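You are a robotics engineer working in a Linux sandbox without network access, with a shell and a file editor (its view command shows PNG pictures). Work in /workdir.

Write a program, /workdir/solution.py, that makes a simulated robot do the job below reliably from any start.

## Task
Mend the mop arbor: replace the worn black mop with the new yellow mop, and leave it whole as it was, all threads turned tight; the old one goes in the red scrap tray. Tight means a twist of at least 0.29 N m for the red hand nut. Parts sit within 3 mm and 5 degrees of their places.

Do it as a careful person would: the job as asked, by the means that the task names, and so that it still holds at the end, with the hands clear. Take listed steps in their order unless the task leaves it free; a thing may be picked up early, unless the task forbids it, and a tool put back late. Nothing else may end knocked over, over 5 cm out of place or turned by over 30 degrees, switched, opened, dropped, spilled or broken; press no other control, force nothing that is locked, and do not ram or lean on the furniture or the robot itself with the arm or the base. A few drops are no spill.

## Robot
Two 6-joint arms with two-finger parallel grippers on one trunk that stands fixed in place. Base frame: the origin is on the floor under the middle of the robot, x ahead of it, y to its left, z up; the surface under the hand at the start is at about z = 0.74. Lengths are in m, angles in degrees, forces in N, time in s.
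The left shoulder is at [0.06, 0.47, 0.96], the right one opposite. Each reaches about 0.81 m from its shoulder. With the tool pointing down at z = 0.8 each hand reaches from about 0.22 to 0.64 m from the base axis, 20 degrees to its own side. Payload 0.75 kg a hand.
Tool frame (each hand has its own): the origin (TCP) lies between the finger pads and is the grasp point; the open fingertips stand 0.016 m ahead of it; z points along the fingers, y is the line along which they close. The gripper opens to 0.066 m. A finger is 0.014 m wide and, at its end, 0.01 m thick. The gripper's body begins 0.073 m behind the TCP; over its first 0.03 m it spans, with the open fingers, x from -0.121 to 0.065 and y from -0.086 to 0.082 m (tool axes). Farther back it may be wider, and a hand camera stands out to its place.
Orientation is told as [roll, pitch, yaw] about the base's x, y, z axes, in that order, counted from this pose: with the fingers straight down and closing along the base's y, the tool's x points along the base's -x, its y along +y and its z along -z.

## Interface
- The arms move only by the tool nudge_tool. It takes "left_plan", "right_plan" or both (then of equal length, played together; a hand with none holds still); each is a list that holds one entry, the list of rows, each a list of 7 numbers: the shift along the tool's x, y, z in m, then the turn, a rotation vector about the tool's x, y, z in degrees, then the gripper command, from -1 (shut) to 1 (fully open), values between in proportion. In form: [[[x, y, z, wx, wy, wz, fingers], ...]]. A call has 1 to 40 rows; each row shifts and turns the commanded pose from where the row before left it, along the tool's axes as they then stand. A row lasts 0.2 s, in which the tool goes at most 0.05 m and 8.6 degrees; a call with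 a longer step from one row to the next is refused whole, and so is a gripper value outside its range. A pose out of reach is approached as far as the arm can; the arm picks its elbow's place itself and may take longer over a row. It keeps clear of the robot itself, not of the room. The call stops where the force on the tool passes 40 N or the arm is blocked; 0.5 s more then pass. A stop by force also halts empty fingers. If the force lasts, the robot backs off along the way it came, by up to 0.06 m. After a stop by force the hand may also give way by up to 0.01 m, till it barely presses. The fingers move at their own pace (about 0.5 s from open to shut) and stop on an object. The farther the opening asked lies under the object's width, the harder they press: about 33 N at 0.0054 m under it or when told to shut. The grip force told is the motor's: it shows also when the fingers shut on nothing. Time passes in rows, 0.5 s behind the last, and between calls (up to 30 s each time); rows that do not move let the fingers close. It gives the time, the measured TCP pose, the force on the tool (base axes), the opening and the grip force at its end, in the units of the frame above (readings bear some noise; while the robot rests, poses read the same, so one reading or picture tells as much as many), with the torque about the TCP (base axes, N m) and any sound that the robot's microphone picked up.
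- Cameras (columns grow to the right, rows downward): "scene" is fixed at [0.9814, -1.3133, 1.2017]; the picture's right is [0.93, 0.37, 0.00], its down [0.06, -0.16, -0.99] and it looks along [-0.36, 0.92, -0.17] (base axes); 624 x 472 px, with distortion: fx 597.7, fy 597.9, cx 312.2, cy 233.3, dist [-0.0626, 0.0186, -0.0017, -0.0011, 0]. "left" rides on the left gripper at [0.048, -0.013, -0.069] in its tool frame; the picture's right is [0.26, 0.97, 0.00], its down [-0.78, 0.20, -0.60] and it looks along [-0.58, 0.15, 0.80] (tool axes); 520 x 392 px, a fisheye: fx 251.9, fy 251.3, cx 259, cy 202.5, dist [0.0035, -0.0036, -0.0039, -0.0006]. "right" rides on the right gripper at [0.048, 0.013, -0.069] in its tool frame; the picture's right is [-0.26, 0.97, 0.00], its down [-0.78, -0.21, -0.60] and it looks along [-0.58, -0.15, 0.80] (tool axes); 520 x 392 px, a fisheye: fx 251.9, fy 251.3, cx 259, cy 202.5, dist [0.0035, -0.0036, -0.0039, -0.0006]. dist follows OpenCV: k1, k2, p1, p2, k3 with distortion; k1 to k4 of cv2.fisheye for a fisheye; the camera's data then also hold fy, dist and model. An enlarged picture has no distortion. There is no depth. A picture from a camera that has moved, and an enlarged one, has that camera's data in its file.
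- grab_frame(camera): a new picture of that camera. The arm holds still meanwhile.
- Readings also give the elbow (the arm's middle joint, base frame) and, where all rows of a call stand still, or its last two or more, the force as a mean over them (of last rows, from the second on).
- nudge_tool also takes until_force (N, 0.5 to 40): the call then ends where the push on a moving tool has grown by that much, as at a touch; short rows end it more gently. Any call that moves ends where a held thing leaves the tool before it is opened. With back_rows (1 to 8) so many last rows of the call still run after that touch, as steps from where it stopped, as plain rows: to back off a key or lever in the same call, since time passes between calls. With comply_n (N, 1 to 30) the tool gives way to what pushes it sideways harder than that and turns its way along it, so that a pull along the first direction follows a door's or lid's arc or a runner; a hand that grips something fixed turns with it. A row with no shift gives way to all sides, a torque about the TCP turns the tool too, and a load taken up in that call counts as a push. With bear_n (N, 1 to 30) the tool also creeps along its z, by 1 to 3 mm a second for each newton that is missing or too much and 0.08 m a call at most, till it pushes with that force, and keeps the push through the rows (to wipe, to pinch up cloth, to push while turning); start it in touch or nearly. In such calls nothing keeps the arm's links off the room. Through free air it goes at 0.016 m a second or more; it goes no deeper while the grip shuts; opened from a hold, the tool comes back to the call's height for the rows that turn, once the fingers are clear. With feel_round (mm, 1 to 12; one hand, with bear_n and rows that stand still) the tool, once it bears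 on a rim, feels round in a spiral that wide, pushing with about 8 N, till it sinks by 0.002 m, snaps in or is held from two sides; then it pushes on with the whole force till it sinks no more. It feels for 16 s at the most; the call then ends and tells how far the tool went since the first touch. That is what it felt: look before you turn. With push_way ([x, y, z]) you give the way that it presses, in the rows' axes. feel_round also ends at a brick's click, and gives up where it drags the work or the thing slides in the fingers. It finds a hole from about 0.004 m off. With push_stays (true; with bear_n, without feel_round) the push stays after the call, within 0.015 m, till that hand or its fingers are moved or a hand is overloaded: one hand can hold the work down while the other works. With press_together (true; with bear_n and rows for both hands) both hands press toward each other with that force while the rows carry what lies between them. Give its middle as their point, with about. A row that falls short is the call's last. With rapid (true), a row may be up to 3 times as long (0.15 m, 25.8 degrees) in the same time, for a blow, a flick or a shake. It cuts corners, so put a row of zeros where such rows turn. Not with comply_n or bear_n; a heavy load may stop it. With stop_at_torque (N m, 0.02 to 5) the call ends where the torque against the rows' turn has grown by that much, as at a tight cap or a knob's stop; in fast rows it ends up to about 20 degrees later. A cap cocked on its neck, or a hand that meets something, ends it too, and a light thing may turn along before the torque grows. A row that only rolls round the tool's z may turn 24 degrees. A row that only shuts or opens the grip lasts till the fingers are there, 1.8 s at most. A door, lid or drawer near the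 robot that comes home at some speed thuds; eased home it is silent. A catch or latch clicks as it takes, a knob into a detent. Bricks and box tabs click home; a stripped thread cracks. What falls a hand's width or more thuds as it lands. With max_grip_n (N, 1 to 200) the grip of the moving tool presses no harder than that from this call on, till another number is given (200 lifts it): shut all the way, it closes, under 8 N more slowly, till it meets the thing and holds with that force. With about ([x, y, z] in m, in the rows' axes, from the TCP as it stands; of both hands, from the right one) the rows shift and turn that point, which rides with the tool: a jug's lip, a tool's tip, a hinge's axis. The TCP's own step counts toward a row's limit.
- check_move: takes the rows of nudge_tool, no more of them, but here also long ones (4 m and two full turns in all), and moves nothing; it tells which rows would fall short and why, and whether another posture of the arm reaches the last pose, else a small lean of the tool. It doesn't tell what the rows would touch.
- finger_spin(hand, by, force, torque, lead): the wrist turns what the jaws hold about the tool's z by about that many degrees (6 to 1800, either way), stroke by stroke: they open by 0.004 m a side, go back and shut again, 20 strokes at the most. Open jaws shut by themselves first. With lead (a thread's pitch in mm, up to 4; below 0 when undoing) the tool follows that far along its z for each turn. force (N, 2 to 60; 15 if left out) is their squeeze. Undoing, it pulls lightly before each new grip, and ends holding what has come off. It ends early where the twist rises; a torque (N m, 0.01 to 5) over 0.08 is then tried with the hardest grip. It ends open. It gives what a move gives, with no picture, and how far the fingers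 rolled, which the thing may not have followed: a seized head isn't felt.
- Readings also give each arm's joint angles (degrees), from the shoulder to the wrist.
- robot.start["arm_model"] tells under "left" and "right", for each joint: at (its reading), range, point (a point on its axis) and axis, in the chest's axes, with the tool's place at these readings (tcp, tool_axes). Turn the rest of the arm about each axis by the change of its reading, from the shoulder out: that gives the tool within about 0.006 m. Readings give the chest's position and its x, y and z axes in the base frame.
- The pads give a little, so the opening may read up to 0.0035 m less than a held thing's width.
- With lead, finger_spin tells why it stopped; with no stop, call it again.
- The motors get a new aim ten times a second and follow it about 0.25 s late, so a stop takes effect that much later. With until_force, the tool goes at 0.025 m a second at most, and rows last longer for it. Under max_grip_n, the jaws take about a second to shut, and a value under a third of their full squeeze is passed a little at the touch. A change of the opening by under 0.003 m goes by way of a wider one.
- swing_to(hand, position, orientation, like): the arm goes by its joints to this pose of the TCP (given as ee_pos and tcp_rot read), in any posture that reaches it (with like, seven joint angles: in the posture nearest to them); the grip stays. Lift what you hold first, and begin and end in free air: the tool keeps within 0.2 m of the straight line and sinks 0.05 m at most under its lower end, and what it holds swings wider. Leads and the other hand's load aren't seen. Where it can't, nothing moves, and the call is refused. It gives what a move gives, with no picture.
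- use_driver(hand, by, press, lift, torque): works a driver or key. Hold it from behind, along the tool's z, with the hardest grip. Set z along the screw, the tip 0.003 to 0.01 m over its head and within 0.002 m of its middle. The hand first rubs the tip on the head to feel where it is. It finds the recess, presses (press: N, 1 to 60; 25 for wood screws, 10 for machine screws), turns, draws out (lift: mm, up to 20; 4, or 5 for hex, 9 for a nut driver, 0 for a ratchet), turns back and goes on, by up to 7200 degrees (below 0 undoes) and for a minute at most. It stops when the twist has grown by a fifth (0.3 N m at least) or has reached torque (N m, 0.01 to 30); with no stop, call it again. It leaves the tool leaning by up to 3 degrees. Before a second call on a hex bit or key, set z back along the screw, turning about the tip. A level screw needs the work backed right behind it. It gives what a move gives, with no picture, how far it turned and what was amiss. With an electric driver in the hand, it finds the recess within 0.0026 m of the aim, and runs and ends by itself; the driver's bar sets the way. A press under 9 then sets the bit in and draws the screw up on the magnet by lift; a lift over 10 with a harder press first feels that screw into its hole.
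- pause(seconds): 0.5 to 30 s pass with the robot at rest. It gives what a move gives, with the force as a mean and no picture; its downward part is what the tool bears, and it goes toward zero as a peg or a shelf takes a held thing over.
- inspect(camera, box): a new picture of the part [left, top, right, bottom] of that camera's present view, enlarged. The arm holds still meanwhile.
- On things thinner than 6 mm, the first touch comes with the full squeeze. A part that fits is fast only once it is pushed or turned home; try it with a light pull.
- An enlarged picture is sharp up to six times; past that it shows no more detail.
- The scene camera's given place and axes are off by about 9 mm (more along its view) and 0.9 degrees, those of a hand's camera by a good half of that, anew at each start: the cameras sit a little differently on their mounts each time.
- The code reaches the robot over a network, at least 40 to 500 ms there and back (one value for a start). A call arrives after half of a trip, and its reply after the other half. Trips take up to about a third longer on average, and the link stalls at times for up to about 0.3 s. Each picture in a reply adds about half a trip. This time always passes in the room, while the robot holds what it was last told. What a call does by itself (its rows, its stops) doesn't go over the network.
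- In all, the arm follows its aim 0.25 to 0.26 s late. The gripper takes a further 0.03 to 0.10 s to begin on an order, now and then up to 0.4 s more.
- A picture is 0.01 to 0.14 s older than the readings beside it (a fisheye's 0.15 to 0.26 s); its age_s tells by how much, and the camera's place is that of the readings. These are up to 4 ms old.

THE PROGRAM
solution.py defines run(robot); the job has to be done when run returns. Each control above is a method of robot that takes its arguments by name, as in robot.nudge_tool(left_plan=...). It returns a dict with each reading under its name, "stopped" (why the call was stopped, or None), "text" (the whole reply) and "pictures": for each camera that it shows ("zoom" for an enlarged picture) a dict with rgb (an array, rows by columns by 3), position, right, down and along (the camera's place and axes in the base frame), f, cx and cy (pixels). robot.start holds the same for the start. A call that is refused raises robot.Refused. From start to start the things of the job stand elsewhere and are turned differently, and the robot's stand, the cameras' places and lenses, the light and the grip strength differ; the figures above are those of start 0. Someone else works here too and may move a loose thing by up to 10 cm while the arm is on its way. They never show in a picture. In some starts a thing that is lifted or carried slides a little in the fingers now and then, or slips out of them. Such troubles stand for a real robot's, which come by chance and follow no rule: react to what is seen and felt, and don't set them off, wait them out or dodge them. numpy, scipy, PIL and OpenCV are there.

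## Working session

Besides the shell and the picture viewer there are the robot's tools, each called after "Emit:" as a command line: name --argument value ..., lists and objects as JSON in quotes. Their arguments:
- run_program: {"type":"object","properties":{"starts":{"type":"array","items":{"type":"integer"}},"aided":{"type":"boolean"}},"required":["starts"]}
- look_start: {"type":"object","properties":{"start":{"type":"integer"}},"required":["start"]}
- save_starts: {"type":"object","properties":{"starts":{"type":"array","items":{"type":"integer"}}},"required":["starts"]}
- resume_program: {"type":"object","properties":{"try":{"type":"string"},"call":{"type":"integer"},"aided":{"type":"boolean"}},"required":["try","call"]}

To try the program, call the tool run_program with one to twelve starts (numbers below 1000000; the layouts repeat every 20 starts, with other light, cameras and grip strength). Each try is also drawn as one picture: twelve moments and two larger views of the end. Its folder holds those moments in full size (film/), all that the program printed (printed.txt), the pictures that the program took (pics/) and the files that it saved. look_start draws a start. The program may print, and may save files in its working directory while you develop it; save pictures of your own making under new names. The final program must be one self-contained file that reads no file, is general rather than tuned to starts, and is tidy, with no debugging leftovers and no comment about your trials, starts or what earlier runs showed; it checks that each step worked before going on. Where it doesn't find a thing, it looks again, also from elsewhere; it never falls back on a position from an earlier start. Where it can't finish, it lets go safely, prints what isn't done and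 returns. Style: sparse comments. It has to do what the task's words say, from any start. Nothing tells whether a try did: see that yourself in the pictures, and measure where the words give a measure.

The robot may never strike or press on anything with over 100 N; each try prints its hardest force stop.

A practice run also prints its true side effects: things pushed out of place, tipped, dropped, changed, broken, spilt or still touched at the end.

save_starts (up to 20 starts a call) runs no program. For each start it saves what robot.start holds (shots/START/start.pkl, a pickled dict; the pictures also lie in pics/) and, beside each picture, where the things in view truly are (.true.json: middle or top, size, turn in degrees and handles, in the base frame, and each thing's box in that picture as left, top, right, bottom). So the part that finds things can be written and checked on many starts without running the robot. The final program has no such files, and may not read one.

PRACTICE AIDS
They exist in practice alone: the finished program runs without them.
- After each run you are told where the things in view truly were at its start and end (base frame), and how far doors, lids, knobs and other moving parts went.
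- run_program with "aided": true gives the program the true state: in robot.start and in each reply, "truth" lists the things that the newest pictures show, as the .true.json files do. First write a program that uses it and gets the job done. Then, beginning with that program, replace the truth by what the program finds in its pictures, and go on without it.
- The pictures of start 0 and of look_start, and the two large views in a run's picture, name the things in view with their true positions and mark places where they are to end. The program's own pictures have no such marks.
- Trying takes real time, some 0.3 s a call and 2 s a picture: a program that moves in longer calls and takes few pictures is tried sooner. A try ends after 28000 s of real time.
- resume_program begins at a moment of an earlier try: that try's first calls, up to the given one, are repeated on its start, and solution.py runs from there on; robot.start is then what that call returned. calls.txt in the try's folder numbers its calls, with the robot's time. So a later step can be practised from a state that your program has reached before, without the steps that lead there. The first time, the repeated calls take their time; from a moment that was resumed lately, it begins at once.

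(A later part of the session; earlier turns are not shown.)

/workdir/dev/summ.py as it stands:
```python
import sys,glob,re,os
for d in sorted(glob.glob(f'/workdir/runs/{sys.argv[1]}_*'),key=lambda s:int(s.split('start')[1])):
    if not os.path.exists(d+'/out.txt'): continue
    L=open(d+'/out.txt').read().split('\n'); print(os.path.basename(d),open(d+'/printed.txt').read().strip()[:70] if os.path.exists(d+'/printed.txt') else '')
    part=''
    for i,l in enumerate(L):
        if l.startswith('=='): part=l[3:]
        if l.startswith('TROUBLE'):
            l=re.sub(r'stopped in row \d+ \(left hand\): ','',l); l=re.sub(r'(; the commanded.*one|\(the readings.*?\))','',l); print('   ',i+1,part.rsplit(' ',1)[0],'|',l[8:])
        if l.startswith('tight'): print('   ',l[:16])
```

```bash
cd /workdir; python3 dev/summ.py 024; grep -n "== yellow" -A70 runs/024_start17/out.txt | cut -c1-260 | head -120
```

```text
024_start6 The yellow mop is on, the nut is tight and the black mop is in the scr
    tight 0.66 0.15 
024_start9 The yellow mop is on, the nut is tight and the black mop is in the scr
    tight 0.71 0.14 
024_start12 The yellow mop is on, the nut is tight and the black mop is in the scr
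    198 white mop 0 | the white mop hangs askew in the fingers 678.3 [0.2315 0.5528 0.7927]
    tight 0.70 0.13 
024_start15 The yellow mop is on, the nut is tight and the black mop is in the scr
    53 collar 0 | the held thing left the tool 246.0 [0.3528 0.1291 0.9333]
    80 collar 1 | the held thing left the tool 299.8 [0.3458 0.4154 0.801 ]
    96 collar 2 | the held thing left the tool 358.0 [0.3041 0.4706 0.8049]
    239 white mop 0 | the white mop is not where it was 721.0 [0.3134 0.5814 0.7658]
    262 white mop 1 | the white mop hangs askew in the fingers 756.0 [0.2311 0.5872 0.7909]
    tight 0.67 0.12 
024_start16 The yellow mop is on, the nut is tight and the black mop is in the scr
    tight 0.71 0.14 
024_start17 Stopped: a pose is out of reach. Not done: put on the yellow mop; put 
    149 yellow mop 0 | the yellow mop hangs askew in the fingers 449.5 [0.2319 0.4626 0.7945]
    164 yellow mop 1 | the yellow mop hangs askew in the fingers 476.9 [0.2328 0.4616 0.7934]
    177 yellow mop 2 | the yellow mop hangs askew in the fingers 505.6 [0.2354 0.4597 0.7937]
    192 yellow mop 3 | the yellow mop hangs askew in the fingers 538.8 [0.2343 0.4569 0.7942]
    205 yellow mop 4 | the yellow mop hangs askew in the fingers 560.9 [0.2378 0.459  0.7937]
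    218 yellow mop 5 | the yellow mop hangs askew in the fingers 583.1 [0.241  0.4574 0.794 ]
    231 yellow mop 6 | the yellow mop hangs askew in the fingers 605.5 [0.2445 0.4582 0.794 ]
    244 yellow mop 7 | the yellow mop hangs askew in the fingers 627.8 [0.2445 0.4572 0.795 ]
    257 yellow mop 8 | the yellow mop hangs askew in the fingers 649.9 [0.2482 0.4557 0.7954]
    270 yellow mop 9 | the yellow mop hangs askew in the fingers 671.9 [0.2518 0.4541 0.7948]
    283 yellow mop 10 | the yellow mop hangs askew in the fingers 694.3 [0.2535 0.4527 0.795 ]
    299 yellow mop 11 | a pose is out of reach 724.1 [0.3648 0.1278 0.9574]
127:== yellow mop 0 414.5
128-  grip axes 0 0 0.0397
129-  see 42 yellow mop [0.3099 0.4285 0.7422] tilt 1.3 share 0.13 tint 0.28 moved [-6.   0.1  1.5] err [ 84.4 -36.1   1.5] true tilt 0
130-  see 42 yellow mop [0.3091 0.4287 0.7406] tilt 3.7 share 0.15 tint 0.29 moved [-6.8  0.3 -0.2] err [ 84.2 -35.9  -0.2] true tilt 0
131-  see 43 yellow mop [0.2245 0.4644 0.7405] tilt 0.3 share 0.79 tint 0.89 moved [-1.5  0.4 -0.2] err [-1.1 -0.3 -0.2] true tilt 0
132-  see 43 yellow mop [0.2831 0.7709 0.7403] tilt 0.5 share 0.81 tint 0.00 moved [-0.9  0.9 -0.4] err [ 57.5 306.1  -0.4] true tilt 0
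133-  see 43 yellow mop [0.3553 0.6105 0.7351] tilt 2.2 share 0.78 tint 0.00 moved [ 1.3  4.5 -5.7] err [130.1 145.8  -5.7] true tilt 0
134-  see 43 yellow mop [0.4999 0.3651 0.6932] tilt 5.6 share 0.66 tint 0.00 moved [ 25.9  -6.9 -47.6] err [275.4 -99.3 -47.6] true tilt 0
135-  see 43 yellow mop [0.36   0.1443 0.7978] tilt 16.5 share 0.00 tint 0.00 moved [ 0.2 14.7  5.1] err [ 132.2 -322.7   56.6] true tilt 0
136-  see 43 yellow mop [0.3606 0.1406 0.816 ] tilt 25.7 share 0.00 tint 0.00 moved [ 0.8 11.   3.2] err [ 131.4 -327.2   74.1] true tilt 0
137-  see 43 yellow mop [0.3598 0.1298 0.8327] tilt 0.3 share 0.00 tint 0.00 moved [-0.1  0.2 -0.1] err [ 134.1 -335.    91.9] true tilt 0
138-  see 43 yellow mop [0.3595 0.1295 0.8526] tilt 0.6 share 0.00 tint 0.00 moved [-0.3 -0.1 -0.1] err [ 134.  -335.3  111.9] true tilt 0
139-  see 43 yellow mop [0.3595 0.1295 0.8726] tilt 0.6 share 0.00 tint 0.00 moved [-0.3 -0.1 -0.1] err [ 134.  -335.3  131.9] true tilt 0
140-  see 43 yellow mop [0.3595 0.1294 0.8926] tilt 0.6 share 0.00 tint 0.00 moved [-0.3 -0.1 -0.1] err [ 134.  -335.3  151.9] true tilt 0
141-  grip axes 0 -28 0.0013
142-  see 44 yellow mop [0.2251 0.4638 0.7407] tilt 0.4 share 0.79 tint 0.87 moved [ 0.7 -0.5  0.1] err [-0.5 -0.8 -0.1] true tilt 0
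143-  grip axes 0 -28 0.0018
144-  see 45 yellow mop [0.225  0.4643 0.741 ] tilt 0.1 share 0.80 tint 0.81 moved [-0.1  0.5  0.3] err [-0.6 -0.4  0.2] true tilt 0
145-down [-0.1  1.4  0.2] t 445.0 pos [0.2326 0.4626 0.7693] z [-27.   1.] F [ 2.5  1.1 -3. ] gap 0.066 q6 0 
146-gripped t 447.3 pos [0.2326 0.4626 0.7696] z [-27.   1.] F [4.4 0.7 0.2] gap 0.0477 q6 0 
147-  see 46 yellow mop [0.2257 0.4624 0.7657] tilt 4.7 share 0.75 tint 0.73 moved [ 1.2 -0.5 -0.1] err [-0.8 -0.3 -0.1] true tilt 5
148-  held [-7.9 -0.4 28.4] -32.4555
149-TROUBLE the yellow mop hangs askew in the fingers 449.5 [0.2319 0.4626 0.7945]
150:== yellow mop 1 453.8
151-  grip axes 0 -28 0.0071
152-  see 47 yellow mop [0.2322 0.4603 0.7502] tilt 17.0 share 0.37 tint 0.94 moved [  6.5  -2.1 -15.5] err [ 2.4 -0.7  9. ] true tilt 0
153-  see 47 yellow mop [0.2261 0.4617 0.7405] tilt 0.4 share 0.83 tint 0.88 moved [  0.4  -0.7 -25.3] err [-0.6  0.1 -0.3] true tilt 0
154-  grip axes 0 -28 0.0023
155-  see 48 yellow mop [0.2262 0.4619 0.7407] tilt 0.2 share 0.80 tint 0.87 moved [0.1 0.2 0.2] err [-0.5  0.2 -0.1] true tilt 0
156-  grip axes 0 -28 0.0026
157-  see 49 yellow mop [0.2259 0.4617 0.7408] tilt 0.1 share 0.84 tint 0.85 moved [-0.2 -0.2  0.1] err [-0.7  0.   0. ] true tilt 0
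158-down [-3.   0.2  0. ] t 468.0 pos [0.2363 0.4612 0.7694] z [-26.4   1.4] F [-2.2  0.1 -2.3] gap 0.0655 q6 0 
159-  see 50 yellow mop [0.2257 0.4619 0.7406] tilt 0.1 share 0.83 tint 0.83 moved [-0.2  0.1 -0.2] err [-0.9  0.1 -0.1] true tilt 0
160-down [ 0.6  0.1 -0.1] t 472.6 pos [0.2326 0.4614 0.7693] z [-27.1   1.1] F [ 1.9  0.3 -5.5] gap 0.0658 q6 0 
161-gripped t 474.7 pos [0.2327 0.4614 0.7694] z [-27.1   1.2] F [ 1.  -0.7 -0.3] gap 0.0479 q6 0 
162-  see 51 yellow mop [0.2275 0.4614 0.7648] tilt 3.4 share 0.82 tint 0.73 moved [ 1.2 -0.6  0.4] err [-0.7 -0.3  0. ] true tilt 4
163-  held [-8.4 -0.6 27.8] -30.641
164-TROUBLE the yellow mop hangs askew in the fingers 476.9 [0.2328 0.4616 0.7934]
165:== yellow mop 2 481.2
166-  grip axes 19 -28 0.0084
167-  see 52 yellow mop [0.2244 0.4601 0.7548] tilt 7.5 share 0.37 tint 0.82 moved [ -3.2  -1.2 -10.1] err [-2.  -0.1 13.9] true tilt 0
168-  see 52 yellow mop [0.2278 0.4609 0.7408] tilt 0.3 share 0.78 tint 0.91 moved [  0.3  -0.5 -24. ] err [0.2 0.2 0.1] true tilt 0
169-  grip axes 0 -28 0.0041
170-  see 53 yellow mop [0.2273 0.4607 0.7411] tilt 0.2 share 0.80 tint 0.90 moved [-0.5 -0.2  0.3] err [-0.3 -0.   0.3] true tilt 0
171-  grip axes 0 -28 0.0037
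172-  see 54 yellow mop [0.2278 0.4608 0.7409] tilt 0.0 share 0.83 tint 0.86 moved [ 0.5  0.2 -0.2] err [0.2 0.1 0.1] true tilt 0
173-down [-0.5  0.5 -0.2] t 501.2 pos [0.2357 0.4599 0.7696] z [-26.8   1.5] F [-0.3  0.3 -2.8] gap 0.066 q6 0 
174-gripped t 503.4 pos [0.2359 0.4597 0.7697] z [-26.8   1.5] F [-0.2  2.  -0.4] gap 0.0478 q6 0 
175-  see 55 yellow mop [0.2281 0.4597 0.7649] tilt 3.5 share 0.80 tint 0.78 moved [ 0.9 -0.4  0. ] err [-0.2  0.1  0.1] true tilt 4
176-  held [-7.2 -0.4 28.9] -31.5461
177-TROUBLE the yellow mop hangs askew in the fingers 505.6 [0.2354 0.4597 0.7937]
178:== yellow mop 3 510.1
179-  grip axes 19 -28 0.0087
180-  see 56 yellow mop [0.2356 0.4609 0.7534] tilt 17.4 share 0.37 tint 0.97 moved [  7.4   1.2 -11.5] err [ 3.7  0.6 12.1] true tilt 0
181-  see 56 yellow mop [0.2289 0.4595 0.7406] tilt 0.3 share 0.78 tint 0.92 moved [  0.8  -0.3 -24.3] err [ 0.2 -0.2 -0.1] true tilt 0
182-  grip axes 0 -28 0.005
183-  see 57 yellow mop [0.2281 0.4593 0.7407] tilt 0.2 share 0.79 tint 0.92 moved [-0.8 -0.1  0. ] err [-0.6 -0.4 -0.1] true tilt 0
184-  grip axes 0 -28 0.0042
185-  see 58 yellow mop [0.2282 0.4596 0.7408] tilt 0.1 share 0.88 tint 0.90 moved [0.  0.3 0.1] err [-0.5 -0.1  0. ] true tilt 0
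186-down [-4.7  0.1 -0.1] t 530.0 pos [0.2402 0.4591 0.7695] z [-26.4   1.7] F [-0.4  0.1 -4.7] gap 0.066 q6 0 
187-  see 59 yellow mop [0.2283 0.4598 0.741 ] tilt 0.1 share 0.84 tint 0.89 moved [0.1 0.1 0.2] err [-0.4  0.   0.2] true tilt 0
188-down [0.6 1.  0. ] t 534.5 pos [0.235  0.4582 0.7695] z [-26.8   2. ] F [ 0.5  0.4 -4.6] gap 0.066 q6 0 
189-gripped t 536.6 pos [0.235  0.4584 0.7696] z [-26.8   2.1] F [4.2 1.1 0. ] gap 0.0482 q6 0 
190-  see 60 yellow mop [0.2286 0.457  0.7652] tilt 4.3 share 0.78 tint 0.79 moved [ 1.  -0.4 -0.3] err [-0.8 -0.6  0.4] true tilt 5
191-  held [-8.5 -0.3 28.3] -31.9494
192-TROUBLE the yellow mop hangs askew in the fingers 538.8 [0.2343 0.4569 0.7942]
193:== yellow mop 4 543.2
194-  grip axes 10 -28 0.009
195-  see 61 yellow mop [0.2326 0.4572 0.743 ] tilt 10.9 share 0.54 tint 0.95 moved [  3.9   0.2 -22.2] err [0.9 0.2 2.1] true tilt 0
196-  see 61 yellow mop [0.2286 0.4567 0.7409] tilt 0.2 share 0.82 tint 0.93 moved [ -0.1  -0.3 -24.3] err [-1.1  0.   0.1] true tilt 0
197-  grip axes 10 -28 0.0055
198-  see 62 yellow mop [0.2289 0.4569 0.7407] tilt 0.2 share 0.81 tint 0.93 moved [ 0.3  0.2 -0.2] err [-0.8  0.2 -0. ] true tilt 0
199-  grip axes 10 -28 0.0057
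200-  see 63 yellow mop [0.2288 0.457  0.7407] tilt 0.1 share 0.84 tint 0.90 moved [-0.1  0.1  0. ] err [-0.9  0.3 -0. ] true tilt 0
201-down [-1.1 -0.4  0.4] t 556.6 pos [0.2372 0.4581 0.7689] z [-26.6  -2.5] F [ 1.2  0.9 -0.2] gap 0.066 q6 3 
202-gripped t 558.6 pos [0.2372 0.4578 0.7692] z [-26.6  -2.5] F [ 1.5  1.1 -0.1] gap 0.0485 q6 3 
203-  see 64 yellow mop [0.231  0.4579 0.7651] tilt 4.8 share 0.81 tint 0.81 moved [ 1.6 -0.3 -0.1] err [-0.6 -0.   0.3] true tilt 5
204-  held [-7.2 -0.4 28.5] -32.4652
205-TROUBLE the yellow mop hangs askew in the fingers 560.9 [0.2378 0.459  0.7937]
206:== yellow mop 5 565.0
207-  grip axes 10 -28 0.0102
208-  see 65 yellow mop [0.238  0.4579 0.7549] tilt 15.0 share 0.29 tint 0.99 moved [  7.   -0.  -10.2] err [ 3.4 -0.  13.7] true tilt 0
209-  see 65 yellow mop [0.2313 0.4578 0.7405] tilt 0.2 share 0.81 tint 0.94 moved [  0.3  -0.1 -24.6] err [-0.4  0.1 -0.3] true tilt 0
210-  grip axes 10 -28 0.0077
211-  see 66 yellow mop [0.2314 0.4579 0.7408] tilt 0.2 share 0.84 tint 0.94 moved [0.1 0.1 0.3] err [-0.3  0.2  0. ] true tilt 0
212-  grip axes 10 -28 0.0078
213-  see 67 yellow mop [0.2311 0.4582 0.7408] tilt 0.2 share 0.87 tint 0.92 moved [-0.3  0.3  0.1] err [-0.5  0.5  0.1] true tilt 0
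214-down [-1.7  1.3 -0. ] t 578.7 pos [0.2402 0.4577 0.7694] z [-26.6  -2.9] F [-0.1  0.9 -0.1] gap 0.0656 q6 3 
215-gripped t 580.9 pos [0.2402 0.4573 0.7695] z [-26.6  -3. ] F [ 1.3  1.8 -0.2] gap 0.0484 q6 3 
216-  see 68 yellow mop [0.2334 0.4565 0.7649] tilt 4.4 share 0.83 tint 0.87 moved [ 1.3 -0.  -0.4] err [-0.1 -0.5  0.2] true tilt 5
217-  held [-6.8 -0.1 29.3] -32.1509
218-TROUBLE the yellow mop hangs askew in the fingers 583.1 [0.241  0.4574 0.794 ]
219:== yellow mop 6 587.3
220-  grip axes 10 -28 0.0126
221-  see 69 yellow mop [0.2411 0.4566 0.7543] tilt 18.8 share 0.36 tint 1.00 moved [  7.7   0.2 -10.6] err [ 3.8 -0.3 13. ] true tilt 0
222-  see 69 yellow mop [0.2338 0.4563 0.7408] tilt 0.2 share 0.81 tint 0.95 moved [  0.4  -0.2 -24.2] err [ 0.1 -0.5  0. ] true tilt 0
223-  grip axes 10 -28 0.0105
224-  see 70 yellow mop [0.2335 0.4568 0.741 ] tilt 0.1 share 0.84 tint 0.95 moved [-0.2  0.5  0.2] err [-0.1  0.   0.2] true tilt 0
225-  grip axes 10 -28 0.0102
226-  see 71 yellow mop [0.2337 0.4565 0.7409] tilt 0.2 share 0.87 tint 0.92 moved [ 0.1 -0.3 -0. ] err [-0.  -0.2  0.2] true tilt 0
227-down [-1.5 -0.8 -0. ] t 601.0 pos [0.2424 0.4581 0.7695] z [-26.4  -2.5] F [ 1.9  0.  -0.7] gap 0.0658 q6 3 
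228-gripped t 603.3 pos [0.2425 0.4579 0.7696] z [-26.4  -2.5] F [1.7 0.  0.6] gap 0.0481 q6 3 
229-  see 72 yellow mop [0.2365 0.4574 0.7651] tilt 3.8 share 0.82 tint 0.90 moved [ 0.9  0.1 -0.2] err [-0.9  0.5  0.3] true tilt 4
230-  held [-6.2  0.1 29.3] -31.1846
231-TROUBLE the yellow mop hangs askew in the fingers 605.5 [0.2445 0.4582 0.794 ]
232:== yellow mop 7 609.8
233-  grip axes 0 -28 0.0136
234-  see 73 yellow mop [0.2416 0.4568 0.7545] tilt 12.4 share 0.28 tint 1.00 moved [  5.1  -0.6 -10.6] err [ 2.6  0.1 13.4] true tilt 0
235-  see 73 yellow mop [0.2366 0.4567 0.7409] tilt 0.4 share 0.84 tint 0.98 moved [  0.1  -0.7 -24.3] err [-0.1 -0.   0.1] true tilt 0
236-  grip axes 0 -28 0.0125
237-  see 74 yellow mop [0.2368 0.4569 0.7409] tilt 0.2 share 0.85 tint 0.99 moved [0.1 0.3 0. ] err [0.1 0.2 0.1] true tilt 0
238-  grip axes 0 -28 0.0127
239-  see 75 yellow mop [0.237  0.4573 0.7409] tilt 0.1 share 0.86 tint 0.96 moved [ 0.3  0.3 -0. ] err [0.3 0.5 0.1] true tilt 0
240-down [ 0.1  0.2 -0.7] t 623.5 pos [0.2443 0.4566 0.7701] z [-26.8   1.9] F [ 1.6 -0.1 -4. ] gap 0.0659 q6 0 
241-gripped t 625.5 pos [0.2445 0.4568 0.77  ] z [-26.8   1.9] F [ 5.9 -0.9  0.7] gap 0.0487 q6 0 
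242-  see 76 yellow mop [0.238  0.4572 0.7658] tilt 4.7 share 0.84 tint 0.90 moved [ 1.  -0.6 -0.1] err [-0.6 -0.4 -0. ] true tilt 5
243-  held [-8.  -0.5 28.8] -32.7272
244-TROUBLE the yellow mop hangs askew in the fingers 627.8 [0.2445 0.4572 0.795 ]
245:== yellow mop 8 632.4
246-  grip axes 0 -28 0.0149
```

View /workdir/runs/024_start17/film.png

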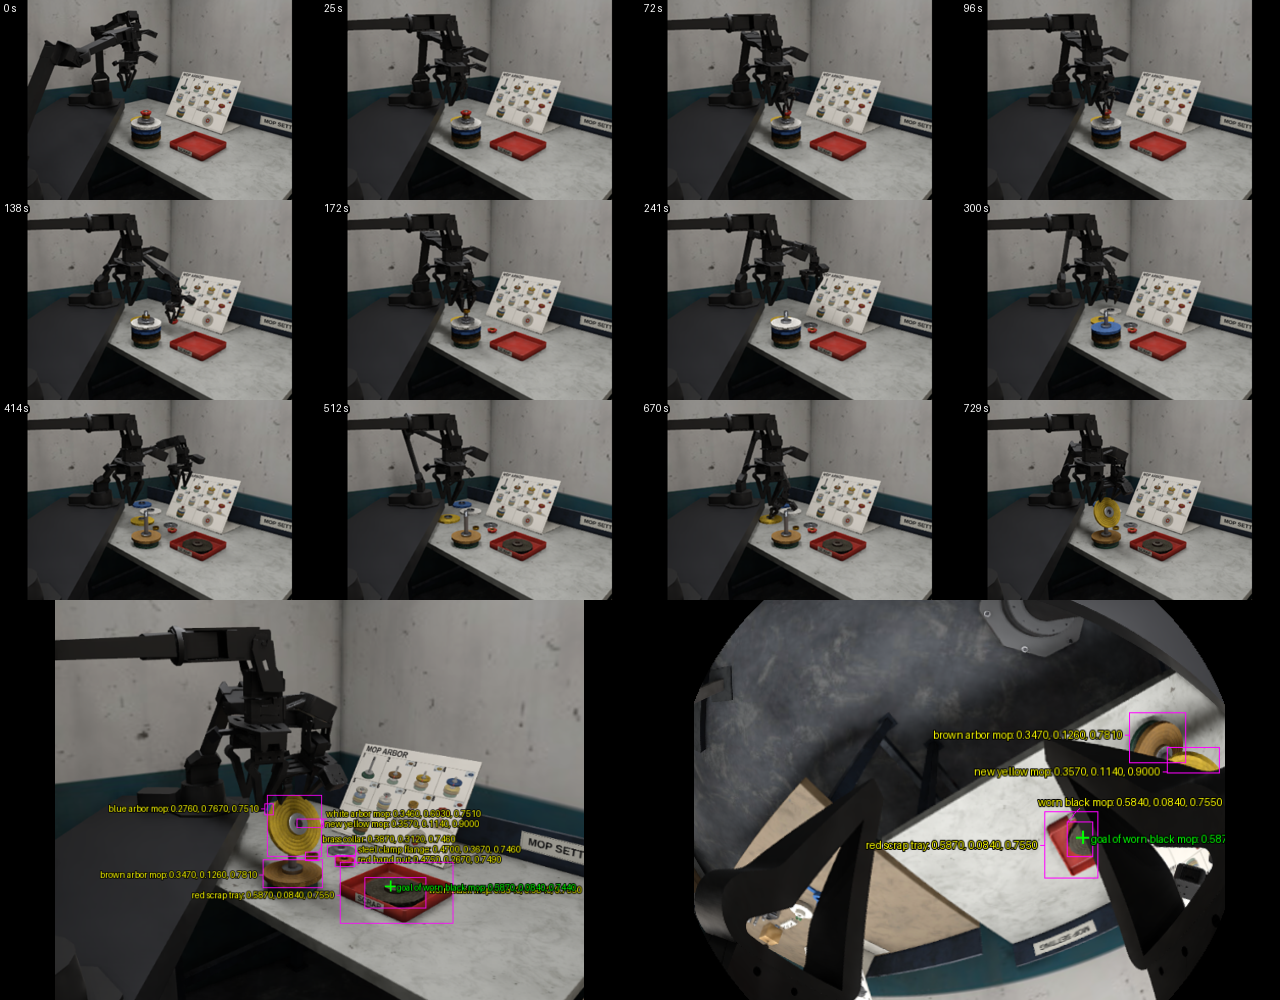

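```bash
cd /workdir; sed -n '/== yellow mop 11/,$p' runs/024_start17/out.txt | cut -c1-260; echo; sed -n '/== collar 0/,/== clamp flange 0/p' runs/024_start15/out.txt | cut -c1-220 | grep -v "share 0.[0-4]" | head -90
```

```text
== yellow mop 11 698.2
  grip axes 10 -20 0.0136
  see 89 yellow mop [0.2513 0.452  0.751 ] tilt 9.0 share 0.35 tint 1.00 moved [  3.3  -0.9 -15. ] err [ 2.  -0.3 10.2] true tilt 0
  see 89 yellow mop [0.2474 0.4522 0.7411] tilt 0.2 share 0.89 tint 1.00 moved [ -0.6  -0.7 -25. ] err [-0.2 -0.6  0.3] true tilt 0
  grip axes 10 -20 0.0124
  see 90 yellow mop [0.2476 0.4525 0.741 ] tilt 0.2 share 0.88 tint 1.00 moved [ 0.1  0.2 -0.1] err [-0.1 -0.4  0.2] true tilt 0
  grip axes 10 -20 0.0125
  see 91 yellow mop [0.2474 0.4525 0.741 ] tilt 0.1 share 0.86 tint 1.00 moved [-0.1  0.1  0. ] err [-0.3 -0.3  0.3] true tilt 0
down [ 1.7 -0.1 -0.4] t 712.5 pos [0.2518 0.4531 0.7707] z [-20.   -1.4] F [-2.3  0.7 -2.7] gap 0.0662 q6 4 
gripped t 715.2 pos [0.2512 0.4534 0.7708] z [-20.2  -1.4] F [-0.1 -0.3  0.6] gap 0.0485 q6 4 
  see 92 yellow mop [0.248  0.4533 0.7664] tilt 4.1 share 0.92 tint 1.00 moved [ 1.2 -0.1  0.1] err [-0.4  0.3  0.6] true tilt 4
  held [-8.  -0.2 28.7] -23.9066
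  see 93 yellow mop [0.3627 0.1302 0.927 ] tilt 5.3 share 0.36 tint 0.79 moved [ 1.1 -1.5 -0.9] err [-0.7  0.4 -0.8] true tilt 18
  see 93 yellow mop [0.3664 0.1279 0.9278] tilt 17.8 share 0.82 tint 0.79 moved [ 4.8 -3.8 -0.1] err [ 1.  -0.6 -0.4] true tilt 18
  held [-13.5   0.9  26.3] -42.879
TROUBLE a pose is out of reach 724.1 [0.3648 0.1278 0.9574]

== collar 0 220.0
spot collar [0.345  0.417  0.7358]
  see 25 collar [0.3518 0.1305 0.8662] tilt 5.7 share 0.71 tint 0.92 moved [-0.1 -0.   0.4] err [-0.6  0.4  0.4] true tilt 0
  see 26 collar [0.3516 0.1307 0.8656] tilt 2.3 share 0.89 tint 0.93 moved [-0.2  0.2 -0.6] err [-0.2 -0.1 -0.2] true tilt 0
down [-0.4 -0.7  1.2] t 236.2 pos [0.3535 0.1296 0.8831] z [-0.1  0.2] F [ 3.3 -2.8  0.4] gap 0.066 q6 0 
gripped t 239.5 pos [0.3527 0.1292 0.883 ] z [-0.3  0.1] F [-0.9  1.1 -0.5] gap 0.0348 q6 0 
slide 2.5 of 6.0 [-0.   0.4] t 240.6 pos [0.3526 0.1302 0.8855] z [ 1.4 -1.6] F [ 9.5 -9.  -3.4] gap 0.0348 q6 0 
slide 9.7 of 12.0 [0.2 0.2] t 242.1 pos [0.3527 0.1299 0.8953] z [ 1.5 -1.5] F [ 2.5 -2.6 -6.7] gap 0.0348 q6 0 
slide 11.3 of 12.0 [-0.2 -0.1] t 243.3 pos [0.3525 0.1297 0.9066] z [ 1.2 -1.6] F [ 0.6 -2.9 -6.3] gap 0.0348 q6 0 
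slide 12.6 of 12.0 [-0.4  0.8] t 244.8 pos [0.3523 0.1304 0.9191] z [ 1.2 -1.2] F [ 0.7  0.4 -4.8] gap 0.0358 q6 0 
STOP stopped in row 2 (left hand): the held thing left the tool; the commanded pose is now the  t 246.0 pos [0.3528 0.1291 0.9333] z [ 1.7 -1.9] F [ 0.2 -1.4  2.5] gap 0.0 q6 0 
TROUBLE stopped in row 2 (left hand): the held thing left the tool; the commanded pose is now the measured one 246.0 [0.3528 0.1291 0.9333]
== collar 1 248.5
  seec 27 collar [0.3447 0.1358 0.9464] tilt 126.8 share -0.89 tint 0.03 moved [-7.5  6.1 30.5] err [-4.1  1.6 71. ] true tilt 0
  grip axes 0 0 1.0
spot collar [0.345  0.417  0.7358]
  grip axes -79 -28 0.0058
  see 31 collar [0.5239 0.034  0.8454] tilt 43.2 share 0.89 tint 0.00 moved [-82.1  64.  109.6] err [174.9 -99.5 -22.1] true tilt 0
  seec 31 collar [0.4509 0.3803 0.7296] tilt 70.7 share 0.59 tint 0.70 moved [ 1.8  4.8 -6.2] err [ 102.6  254.1 -140.2] true tilt 0
  see 31 collar [0.3522 0.1314 0.866 ] tilt 3.9 share 0.73 tint 0.98 moved [0.3 0.9 0.2] err [-0.1  0.8  0.1] true tilt 0
  see 31 collar [0.3523 0.132  0.8692] tilt 5.5 share 0.63 tint 0.95 moved [  0.4   1.4 -16.6] err [0.4 0.8 3.4] true tilt 0
  see 31 collar [0.3524 0.135  0.8771] tilt 18.3 share 0.63 tint 0.96 moved [  0.5   4.4 -28.7] err [-0.1  2.6 11. ] true tilt 0
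  see 32 collar [0.352  0.1305 0.8669] tilt 6.8 share 0.73 tint 0.89 moved [-0.3 -1.   1. ] err [-0.5  0.3  1.1] true tilt 0
  see 33 collar [0.3517 0.1305 0.8656] tilt 2.5 share 0.95 tint 0.99 moved [-0.2  0.  -1.4] err [-0.  -0.3 -0.3] true tilt 0
down [ 1.8 -1.1  0.6] t 285.0 pos [0.3515 0.1297 0.8837] z [-0.3  0.3] F [ 1.3  0.2 -0.8] gap 0.0662 q6 0 
gripped t 287.2 pos [0.3518 0.1295 0.8836] z [-0.2  0.3] F [ 3.5 -2.4  0.1] gap 0.0346 q6 0 
slide 3.1 of 6.0 [-1.  -0.2] t 288.3 pos [0.3511 0.1303 0.8867] z [ 1.1 -1.2] F [  7.6 -10.2  -2.2] gap 0.0346 q6 0 
slide 12.9 of 12.0 [-0.6  0.3] t 289.8 pos [0.3514 0.1309 0.8997] z [ 1.2 -1.8] F [-0.2 -1.7 -6.9] gap 0.0346 q6 0 
slide 11.6 of 12.0 [-0.1  0.6] t 291.2 pos [0.3519 0.1311 0.9113] z [ 1.2 -1.5] F [ 1.5 -0.2 -6.1] gap 0.0346 q6 0 
slide 10.4 of 9.6 [0.2 0.6] t 292.5 pos [0.3521 0.1311 0.9217] z [ 1.6 -1.6] F [-0.5 -0.1 -5.8] gap 0.0346 q6 0 
  set down (0.0, 0, 0) 2.0644
STOP stopped in row 8 (left hand): the held thing left the tool; the commanded pose is now the  t 299.8 pos [0.3458 0.4154 0.801 ] z [ 1.4 -0.7] F [-0.8 -0.1 -0.2] gap 0.0 q6 0 ['heard: thud']
TROUBLE stopped in row 8 (left hand): the held thing left the tool; the commanded pose is now the measured one 299.8 [0.3458 0.4154 0.801 ]
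== collar 2 303.9
  seec 34 collar [0.3603 0.3992 0.7538] tilt 90.0 share 0.87 tint 0.93 moved [ 14.7 -16.   18. ] err [-4.7 -7.7 12. ] true tilt 0
  seec 35 collar [0.3631 0.4046 0.749 ] tilt 47.4 share 0.79 tint 0.85 moved [ 2.7  5.4 -4.8] err [-1.8 -0.5 11.3] true tilt 0
spot collar [0.309  0.471  0.7358]
  seec 38 collar [0.3626 0.4019 0.7364] tilt 1.8 share 0.90 tint 0.96 moved [ -0.5  -2.8 -12.7] err [0.3 0.4 0.6] true tilt 0
  grip axes 0 0 0.017
  see 39 collar [0.3621 0.4017 0.7341] tilt 1.1 share 0.88 tint 1.00 moved [-0.4 -0.2 -2.3] err [-0.1 -0.1 -1.7] true tilt 0
  grip axes 0 0 0.0176
  see 40 collar [0.3612 0.4012 0.7356] tilt 1.5 share 0.94 tint 1.00 moved [-0.9 -0.5  1.5] err [-0.8 -0.4 -0.2] true tilt 0
down [ 1.9 -0.4  1.8] t 345.3 pos [0.3615 0.4011 0.7524] z [-0.4  0.2] F [-3.4  1.9 -0.9] gap 0.066 q6 0 
gripped t 347.8 pos [0.3618 0.401  0.7526] z [-0.2  0.4] F [-1.8  1.4  0.2] gap 0.0348 q6 1 
  see 41 collar [0.3578 0.3999 0.7601] tilt 1.4 share 0.96 tint 1.00 moved [-0.1 -0.5  0.3] err [-0.2 -0.7  0.3] true tilt 0
  held [ 0.6 -0.6 16.7] 0.7198
  set down (0.0, 0, 0) 0.7198
STOP stopped in row 8 (left hand): the held thing left the tool; the commanded pose is now the  t 358.0 pos [0.3041 0.4706 0.8049] z [-0.8 -0.4] F [-1.  -1.5 -6.3] gap 0.0001 q6 0 ['heard: thud']
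TROUBLE stopped in row 8 (left hand): the held thing left the tool; the commanded pose is now the measured one 358.0 [0.3041 0.4706 0.8049]
== collar 3 362.6
  seec 42 collar [0.3098 0.4711 0.7365] tilt 2.2 share 0.90 tint 0.97 moved [6.5 1.2 0.7] err [0.1 1.2 0.7] true tilt 0
  grip axes 0 0 0.0206
  see 43 collar [0.3096 0.4692 0.7354] tilt 0.8 share 0.88 tint 1.00 moved [-0.1 -1.9 -1.1] err [ 0.2 -0.8 -0.4] true tilt 0
== clamp flange 0 375.8
== collar 0 883.8
  grip axes 0 0 0.0201
  see 99 collar [0.3086 0.4695 0.7365] tilt 1.6 share 0.90 tint 1.00 moved [-1.   0.3  1.1] err [-0.6 -0.6  0.7] true tilt 0
  grip axes 0 0 0.021
  see 100 collar [0.3087 0.4694 0.7363] tilt 1.8 share 0.94 tint 1.00 moved [ 0.  -0.1 -0.2] err [-0.6 -0.7  0.5] true tilt 0
down [-1.   0.6 -0.7] t 899.2 pos [0.3117 0.4689 0.7557] z [0.4 0.1] F [ 0.6 -0.3 -1. ] gap 0.0659 q6 1 
gripped t 900.9 pos [0.312  0.4689 0.7558] z [0.4 0.1] F [ 2.   0.9 -0.3] gap 0.034 q6 1 
  see 101 collar [0.311  0.4677 0.7633] tilt 1.1 share 0.94 tint 1.00 moved [ 0.2 -0.4  0.3] err [-0.4 -0.4  0.5] true tilt 0
  held [ 3.3 -0.4 19.3] 1.6238
  see 102 collar [0.3536 0.132  0.9311] tilt 1.8 share 0.94 tint 1.00 moved [-0.1  0.2  0.3] err [ 0.8 -0.7  0.3] true tilt 1
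  held [ 3.6 -0.4 18.9] 2.0115
over shaft [-0.4  0.1  5.5] t 914.2 pos [0.3537 0.1286 0.9223] z [ 1.3 -1.4] F [ 1.  -1.5  3. ] gap 0.034 q6 0 
  see 103 collar [0.3513 0.1304 0.8886] tilt 0.3 share 0.96 tint 1.00 moved [ 0.2 -0.2 -0.6] err [ 0.4 -0.1 -0.2] true tilt 2
  held [ 3.3 -0.3 19.6] 2.092
entered [-0.6 -0.2 -9.2] 0.3 t 916.7 pos [0.3533 0.1287 0.9083] z [ 1.3 -1.8] F [ 2.7 -2.6 -0.2] gap 0.034 q6 0 
slide 5.7 of -6.0 [-0.1  0.6] t 918.2 pos [0.3536 0.1294 0.9026] z [ 1.7 -1.6] F [ 0.2 -1.1  1.7] gap 0.034 q6 -1 
slide 14.8 of -12.0 [-0.6  0.7] t 919.7 pos [0.3532 0.1295 0.8877] z [ 1.4 -1.5] F [-1.3  3.1  1.5] gap 0.034 q6 0 
== collar 1 920.8
  see 104 collar [0.3523 0.1305 0.8657] tilt 2.0 share 0.75 tint 0.95 moved [ 0.4 -0.  -0.1] err [ 0.2  0.1 -0.1] true tilt 0
== hand nut 0 922.9
  grip axes -20 0 0.0174
  see 105 hand nut [0.4472 0.3695 0.7309] tilt 1.9 share 0.74 tint 1.00 moved [-0.  -0.  -0.3] err [ 0.  -1.  -4.9] true tilt 0
  grip axes -20 0 0.0174
  see 106 hand nut [0.4474 0.3697 0.7331] tilt 0.6 share 0.73 tint 0.98 moved [0.2 0.2 2.2] err [ 0.  -0.8 -2.7] true tilt 0
down [-0.4 -0.7  3. ] t 939.3 pos [0.4495 0.3693 0.7511] z [0.  0.1] F [ 1.8  0.4 -1.2] gap 0.066 q6 -19 
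gripped t 941.8 pos [0.4494 0.3701 0.7513] z [-0.1  0.2] F [-0.3  0.8 -0.1] gap 0.0509 q6 -20 
  see 107 hand nut [0.4445 0.3711 0.7574] tilt 1.1 share 0.76 tint 0.98 moved [-0.9  0.5  0.4] err [ 0.2 -0.4 -2.4] true tilt 0
  held [ 2.5 -0.1 17.8] 0.6176
  see 108 hand nut [0.3519 0.1302 0.9249] tilt 0.9 share 0.80 tint 0.99 moved [ 0.5 -0.  -0. ] err [ 2.  -0.4 -1.9] true tilt 0
  held [ 2.1  0.3 17.8] 1.2554
over shaft [-0.   0.2  4.5] t 956.0 pos [0.3528 0.1294 0.9201] z [ 0.8 -1.3] F [ 0.5 -1.   2.5] gap 0.0509 q6 0 
  see 109 hand nut [0.3504 0.1324 0.8932] tilt 2.3 share 0.68 tint 0.98 moved [-2.2  1.7  2. ] err [-0.5  0.5  0.4] true tilt 2
  held [ 4.8 -0.3 15.7] 3.5505
entered [-1.6  1.9 -4.6] 2.3 t 958.5 pos [0.3535 0.1293 0.909 ] z [ 1.  -1.2] F [ 2.9 -2.9 -0.3] gap 0.0509 q6 0 
slide 6.1 of -6.0 [-0.9  1.6] t 960.1 pos [0.3537 0.1295 0.903 ] z [ 2.3 -2.7] F [  8.4 -11.   -0.1] gap 0.0509 q6 0 
slide 1.4 of -4.3 [-0.8  1.2] t 961.1 pos [0.3538 0.1291 0.9016] z [ 2.4 -2.9] F [-1.9  2.1  7. ] gap 0.0509 q6 0 
```

```bash
cd /workdir; cat dev/p4_map.py
```

```text
def bare_table(views, grid, table):
    """Which cells look like bare table, and which were seen at all."""
    bare, looks = np.zeros((2,) + grid.shape[:2])
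    for view in views:
        rgb, seen = view.from_above(grid, table)
        rgb = np.log((rgb + 5) / (table_colour(view) + 5))
        light = cv2.medianBlur(rgb.mean(2).astype(np.float32), 3)
        step = cv2.morphologyEx(light, cv2.MORPH_GRADIENT, np.ones((3, 3)))
        odd = (np.ptp(rgb, axis=2) > 0.15) | (light < -0.8) | (step > 0.2)
        inside = cv2.erode(seen.astype(np.uint8), np.ones((5, 5))) > 0
        weight = inside * ((view.pos[2] - table) / norm(np.dstack([grid, np.full(seen.shape, table)]) - view.pos)) ** 4
        bare += weight * (cv2.dilate((odd & inside).astype(np.uint8), np.ones((3, 3))) == 0)
        looks += weight
    free = bare >= 0.6 * looks
    _, labels, stats, _ = cv2.connectedComponentsWithStats((~free).astype(np.uint8))
    return free | (stats[:, cv2.CC_STAT_AREA] < 40)[labels], looks > 0.1


def find_tray(views, table):
    """The middle of the red tray and the turn of its sides, or None."""
    cell = 0.002
    grid = make_grid(WORK_AREA[0], np.add(WORK_AREA[1], 0.08), cell)
    red, looks = np.zeros(grid.shape[:2]), np.zeros(grid.shape[:2])
    for view in views:
        rgb, seen = view.from_above(grid, table + TRAY_HEIGHT)
        red += seen * colour_share(rgb / view.white, "red")
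        looks += seen
    offsets = np.stack(np.mgrid[-75:76, -75:76], -1) * cell
    balance, best = (2 * red - looks) / np.maximum(looks, 1), (0.0, None, None)
    for yaw in np.radians(np.arange(0, 90, 3)):
        beyond = abs(offsets @ turn(yaw * Z)[:2, :2]).max(2) - TRAY_WIDTH / 2
        inner, outer = (beyond < 0) & (beyond > -0.015), (beyond >= 0) & (beyond < 0.01)
        score = spread(balance, (inner / inner.sum() - outer / outer.sum()).astype(np.float32)) / 2
        if score.max() > best[0]:
            best = score.max(), grid[np.unravel_index(score.argmax(), score.shape)], yaw
    note("tray", best)
    return best[1:] if best[0] > 0.45 else None


def clearance(points, pos, rot):
    """The least distance of the points from the open hand as it comes down; below zero where one is inside it."""
    points = points[norm(points[:, :2] - pos[:2]) < 0.3]
    lifts = (0.0, 0.05, 0.1) if angle(rot[:, 2], -Z) > 15 else (0.0,)
    local = np.vstack([(points - pos - lift * Z) @ rot for lift in lifts])
    beyond = np.maximum(HAND[:, :1] - local, local - HAND[:, 1:])
    return (norm(np.maximum(beyond, 0)) + np.minimum(beyond.max(-1), 0)).min(initial=1.0)


def overhang(rot):
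    """How far the gripper's body and camera reach below the TCP."""
    return max(-rot[2] @ [x, y, box[1, 2]] for box in HAND[:3] for x in box[:, 0] for y in box[:, 1])


class Bench:
    """Where things were last seen, and where the table is free."""

    def __init__(self, views, table, axis, new):
        self.table, self.axis = table, axis
        self.top = at(axis, table + SHAFT_TOP)
        self.places = {part: Pose(self.seat(part), Z) for part in STACK}
        self.places[YELLOW] = Pose(at(new, table), Z)
        self.tray = find_tray(views, table)
        self.grid = make_grid(*WORK_AREA, CELL)
        free, seen = bare_table(views, self.grid, table)
        # Blank paper looks like table, so only areas that come near the arbor count.
        core = cv2.morphologyEx((free & seen).astype(np.uint8), cv2.MORPH_OPEN, np.ones((7, 7)))
        labels = cv2.connectedComponents(core)[1]
        near = norm(self.grid - axis) < 0.25
        self.bare = np.isin(labels, np.flatnonzero(np.bincount(labels[near & (core > 0)]) > 300))
        self.free = self.bare
        known = near | (norm(self.grid - new) < 0.1) | (self.beyond_tray(self.grid) < 0.04)
        self.standing = self.grid[::3, ::3][(~self.free & seen & ~known)[::3, ::3]]

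    def seat(self, part):
        return at(self.axis, self.table + SEAT[part])

    def off_axis(self, pose):
        return norm(pose.foot[:2] - self.axis)

    def on_shaft(self, pose):
        return self.off_axis(pose) < 0.007 and pose.foot[2] < self.top[2]

    def beyond_tray(self, places):
        if self.tray is None:
            return np.full(places.shape[:-1], np.inf)
        middle, yaw = self.tray
        return abs((places - middle) @ turn(yaw * Z)[:2, :2]).max(-1) - TRAY_WIDTH / 2

    def update_free(self, view, place):
        free, _ = bare_table([view], self.grid, self.table)
        self.free = np.where(norm(self.grid - place) < 0.12, self.bare & free, self.free)

    def lookalikes(self, part):
        """The outlines of the larger things that have a small part's colour."""
        if part is COLLAR:
            return [outline(other, self.places[other])[::3] for other in (YELLOW, BROWN)]
        if self.tray is None:
            return []
        middle, yaw = self.tray
        corners = np.array(list(product((-0.5, 0.5), (-0.5, 0.5), (0, 1)))) * [TRAY_WIDTH, TRAY_WIDTH, TRAY_HEIGHT]
        return [at(middle, self.table) + corners @ turn(yaw * Z).T]

    def accessible(self, pose):
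        return norm(self.standing - pose.foot[:2]).min(initial=1.0) > 0.012

    def settled(self, part, pose, eye):
        """Puts a toppled part, seen from the eye, straight and onto whatever it lies on."""
        middle, up = pose.foot + part.height / 2 * pose.up, pose.up
        if pose.tilt > 160:
            up = -Z
        elif abs(pose.tilt - 90) < 15:
            up = unit(up * [1, 1, 0])
        pose = replace(pose, foot=middle - part.height / 2 * up, up=up)
        lowest = outline(part, pose)[:, 2].min()
        levels = [self.table + TRAY_FLOOR * (self.beyond_tray(middle[:2]) < 0)]
        for other, place in self.places.items():
            if other is not part:
                under = [top for _, radius, _, top in other.solids if norm((place.foot - middle)[:2]) < radius]
                levels += [place.foot[2] + max(under)] if under else []
        rise = min(np.array(levels) - lowest, key=abs)
        if abs(rise) < 0.02:
            pose.foot = pose.foot + (middle - eye) * rise / (middle - eye)[2]
        return pose

    def obstacles(self, without):
        """Points on everything that the hand could meet."""
        points = [at(self.axis, z) + 0.01 * ring(Z, 8) for z in np.linspace(self.table, self.top[2], 12)]
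        points += [outline(part, pose) for part, pose in self.places.items() if part is not without]
        tray = self.grid[abs(self.beyond_tray(self.grid) + 0.003) < 0.0015][::2]
        stand = np.c_[np.full(60, STAND_EDGE[0]), np.linspace(WORK_AREA[0][1], WORK_AREA[1][1], 60)]
        for places, z in ((tray, self.table + TRAY_HEIGHT), (stand, STAND_EDGE[1]),
                          (self.standing, self.table + 0.02), (self.standing, self.table + 0.11)):
            points.append(np.c_[places, np.full(len(places), z)])
        return np.vstack(points)

    def spots(self, parts, arm):
        """Shares out free places with as much room between them as there is; parts that tumble get the nearest."""
        free = cv2.distanceTransform(np.pad(self.free, 1).astype(np.uint8), cv2.DIST_L2, 5)[1:-1, 1:-1] * CELL
        places, free = self.grid[::3, ::3].reshape(-1, 2), free[::3, ::3].ravel()
        away, reach = norm(places - self.axis), norm(places - arm.shoulder[:2])
        free = np.min([free, away - 0.13, self.beyond_tray(places)] + [
            norm(places - pose.foot[:2]) - part.radius for part, pose in self.places.items() if part not in parts], 0)
        free[(reach < 0.24) | (reach > 0.54) | (places[:, 0] < STAND_EDGE[0] + 0.09)] = 0
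        obstacles = self.obstacles(None)

        @lru_cache(None)
        def open_to_hand(index):
            pos = at(places[index], self.table + TIP)
            return any(clearance(obstacles, pos, hand_axes(arm.yaw_at(pos) + roll)) > 0.014 for roll in ROLLS)

        widest = sorted(parts, key=lambda part: (-part.radius, part is not WHITE))
        tumbling = sorted(widest, key=lambda part: part not in TUMBLING)
        for order, margin in chain(product([tumbling], (0.025, 0.018, 0.012)), product([widest], (0.018, 0.012, 0.006))):
            room, spots = free, {}
            for part in order:
                fitting = np.flatnonzero(room > max(part.radius, 0.045) + margin)
                index = next(filter(open_to_hand, fitting[np.argsort(away[fitting])]), None)
                if index is not None:
                    spots[part] = places[index]
                    room = np.minimum(room, norm(places - places[index]) - part.radius)
            if len(spots) == len(parts):
                break
        return spots
```

```bash
cd /workdir; for s in 12 15; do grep -A12 "askew" runs/024_start$s/out.txt | cut -c1-200; grep -B4 "askew" runs/024_start$s/out.txt | cut -c1-200; echo; done; cat dev/ed.py; cat dev/test_drop.py; cat dev/mkt.sh
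```

```text
TROUBLE the white mop hangs askew in the fingers 678.3 [0.2315 0.5528 0.7927]
  set down (np.float64(1.1832197875216108), 90, np.float64(0.0)) -31.602
  see 62 white mop [0.3912 0.6713 0.7844] tilt 6.2 share 0.41 tint 0.94 moved [ 4.  -5.5 -2.7] err [ 3.1 -7.2  0.1] true tilt 33
  see 62 white mop [0.3829 0.6844 0.7849] tilt 32.7 share 0.96 tint 0.96 moved [-4.3  7.6 -2.1] err [-1.2 -0.  -1.1] true tilt 33
  held [-15.7  -0.2  25.6] -64.4876
placed [ 1.4 -0.4 -0.4] t 697.4 pos [0.3855 0.6867 0.7892] z [ 21.7 -34.2] F [-3.6 -5.6  1.7] gap 0.0481 q6 39 
== white mop 1 703.5
  grip axes 101 10 0.0141
  see 63 white mop [0.3901 0.6824 0.7512] tilt 14.7 share 0.34 tint 0.96 moved [ 0.6  1.5 -8.8] err [ 1.2 -1.4 13.6] true tilt 0
  see 63 white mop [0.3892 0.6812 0.7363] tilt 0.7 share 0.96 tint 1.00 moved [ -0.3   0.2 -23.7] err [-1.1 -0.3 -0.9] true tilt 0
  grip axes 0 10 0.0126
  see 64 white mop [0.3895 0.6818 0.7365] tilt 0.6 share 0.94 tint 0.85 moved [0.3 0.6 0.2] err [-0.8  0.4 -0.7] true tilt 0
  grip axes 0 10 0.0129
down [-0.2  0.7  0.3] t 673.1 pos [0.2307 0.5531 0.7665] z [-27.2   1.3] F [-0.2  1.  -1.8] gap 0.0663 q6 -10 
gripped t 675.7 pos [0.2311 0.5531 0.7665] z [-27.    1.2] F [ 1.5  0.7 -0.8] gap 0.0492 q6 -10 
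  see 61 white mop [0.2248 0.5535 0.7643] tilt 4.1 share 0.83 tint 0.84 moved [ 1.3  0.3 -0.1] err [-0.   0.3  2. ] true tilt 5
  held [-7.2  0.3 28.4] -31.602
TROUBLE the white mop hangs askew in the fingers 678.3 [0.2315 0.5528 0.7927]

TROUBLE the white mop hangs askew in the fingers 756.0 [0.2311 0.5872 0.7909]
  set down (np.float64(1.65), -90, np.float64(6.0)) -31.2564
  see 85 white mop [0.3185 0.7474 0.7937] tilt 1.4 share 0.33 tint 0.60 moved [-6.6  7.5 -0.3] err [-7.1  8.2  1.8] true tilt 44
  see 85 white mop [0.319  0.749  0.7929] tilt 6.7 share 0.40 tint 0.62 moved [-6.1  9.1 -1.1] err [-7.1  8.4  1. ] true tilt 44
placed [ 0.5 -1.1 -1.9] t 772.2 pos [0.3321 0.7363 0.7709] z [-17.2  17.2] F [ 2.9 -0.1  5.5] gap 0.048 q6 -52 
== white mop 2 777.0
  grip axes -60 10 0.0244
  see 86 white mop [0.3262 0.7421 0.7344] tilt 0.5 share 0.92 tint 0.96 moved [-2.3  3.  -6.8] err [-0.4 -1.2 -1.4] true tilt 0
  grip axes 0 0 0.0153
  see 87 white mop [0.3266 0.7418 0.7346] tilt 0.5 share 0.89 tint 0.95 moved [ 0.4 -0.3  0.2] err [ 0.1 -1.5 -1.2] true tilt 0
  grip axes 0 0 0.0147
  see 88 white mop [0.3265 0.7417 0.7346] tilt 0.5 share 0.91 tint 0.85 moved [-0.1 -0.2 -0.1] err [-0.1 -1.6 -1.3] true tilt 0
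down [1.  1.4 0.2] t 800.6 pos [0.3271 0.7418 0.7638] z [-0.2 -0.1] F [ 1.4  0.4 -1.3] gap 0.0657 q6 0 
down [ 0.3 -0.9 -0.8] t 751.9 pos [0.2332 0.5875 0.7664] z [-27.  -2.] F [ 2.1 -1.2  1.7] gap 0.066 q6 -10 
gripped t 753.8 pos [0.2332 0.5875 0.7665] z [-27.   -2.1] F [ 1.9 -0.8  1.6] gap 0.0494 q6 -11 
  see 84 white mop [0.225  0.5859 0.7614] tilt 2.9 share 0.87 tint 0.71 moved [ 1.3 -0.5 -0. ] err [ 0.2 -0.3  1.6] true tilt 3
  held [-8.5 -0.6 28.9] -31.2564
TROUBLE the white mop hangs askew in the fingers 756.0 [0.2311 0.5872 0.7909]

def sub(f,a,b,n=1):
    s=open(f).read(); assert s.count(a)==n,(f,a,s.count(a))
    open(f,'w').write(s.replace(a,b))
def between(f,a,b,new):
    s=open(f).read(); i=s.index(a); j=s.index(b,i); open(f,'w').write(s[:i]+new+s[j:])
TEST=1
def note_test(job):
    import zlib
    arm=job.arm; rng=np.random.default_rng(zlib.crc32(str(job.robot.start['left_ee_pos']).encode()))
    job.retry(job.survey,3); b=job.bench
    for part,n in PLAN:
        if not n: job.park(part); continue
        for k in range(n):
            try:
                job.take(part,job.find(part))
                goal=job.spot_for(part); s=rng.uniform(*SPAN); d=goal[:2]-b.axis; xy=b.axis+d*s+rng.normal(size=2)*0.01*min(1,4*s)
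                lean=rng.choice([-1,1])*rng.uniform(*TILT); rot=hand_axes(arm.yaw_at(xy)+rng.uniform(-30,30),lean)
                if not arm.reaches(at(xy,job.high),rot): rot=hand_axes(arm.yaw_at(xy),abs(lean))
                job.travel(at(xy,job.high),rot); job.release(); arm.rest(8); job.let_go()
                note('DROP',part.name,k,xy,round(lean))
                job.park(part); note('RECOVERED',arm.reply['time'])
            except Trouble as t:
                note('FAILED',t); job.let_go(); print('failed',t); return
    print('ok')
#!/bin/sh
cd /workdir/dev && (cat p0_head.py dbg.py $1; echo "$2"; cat p1_arm.py p2_view.py p3_cal.py p4_map.py p5_job.py) > ../solution.py && python3 -m py_compile ../solution.py
```

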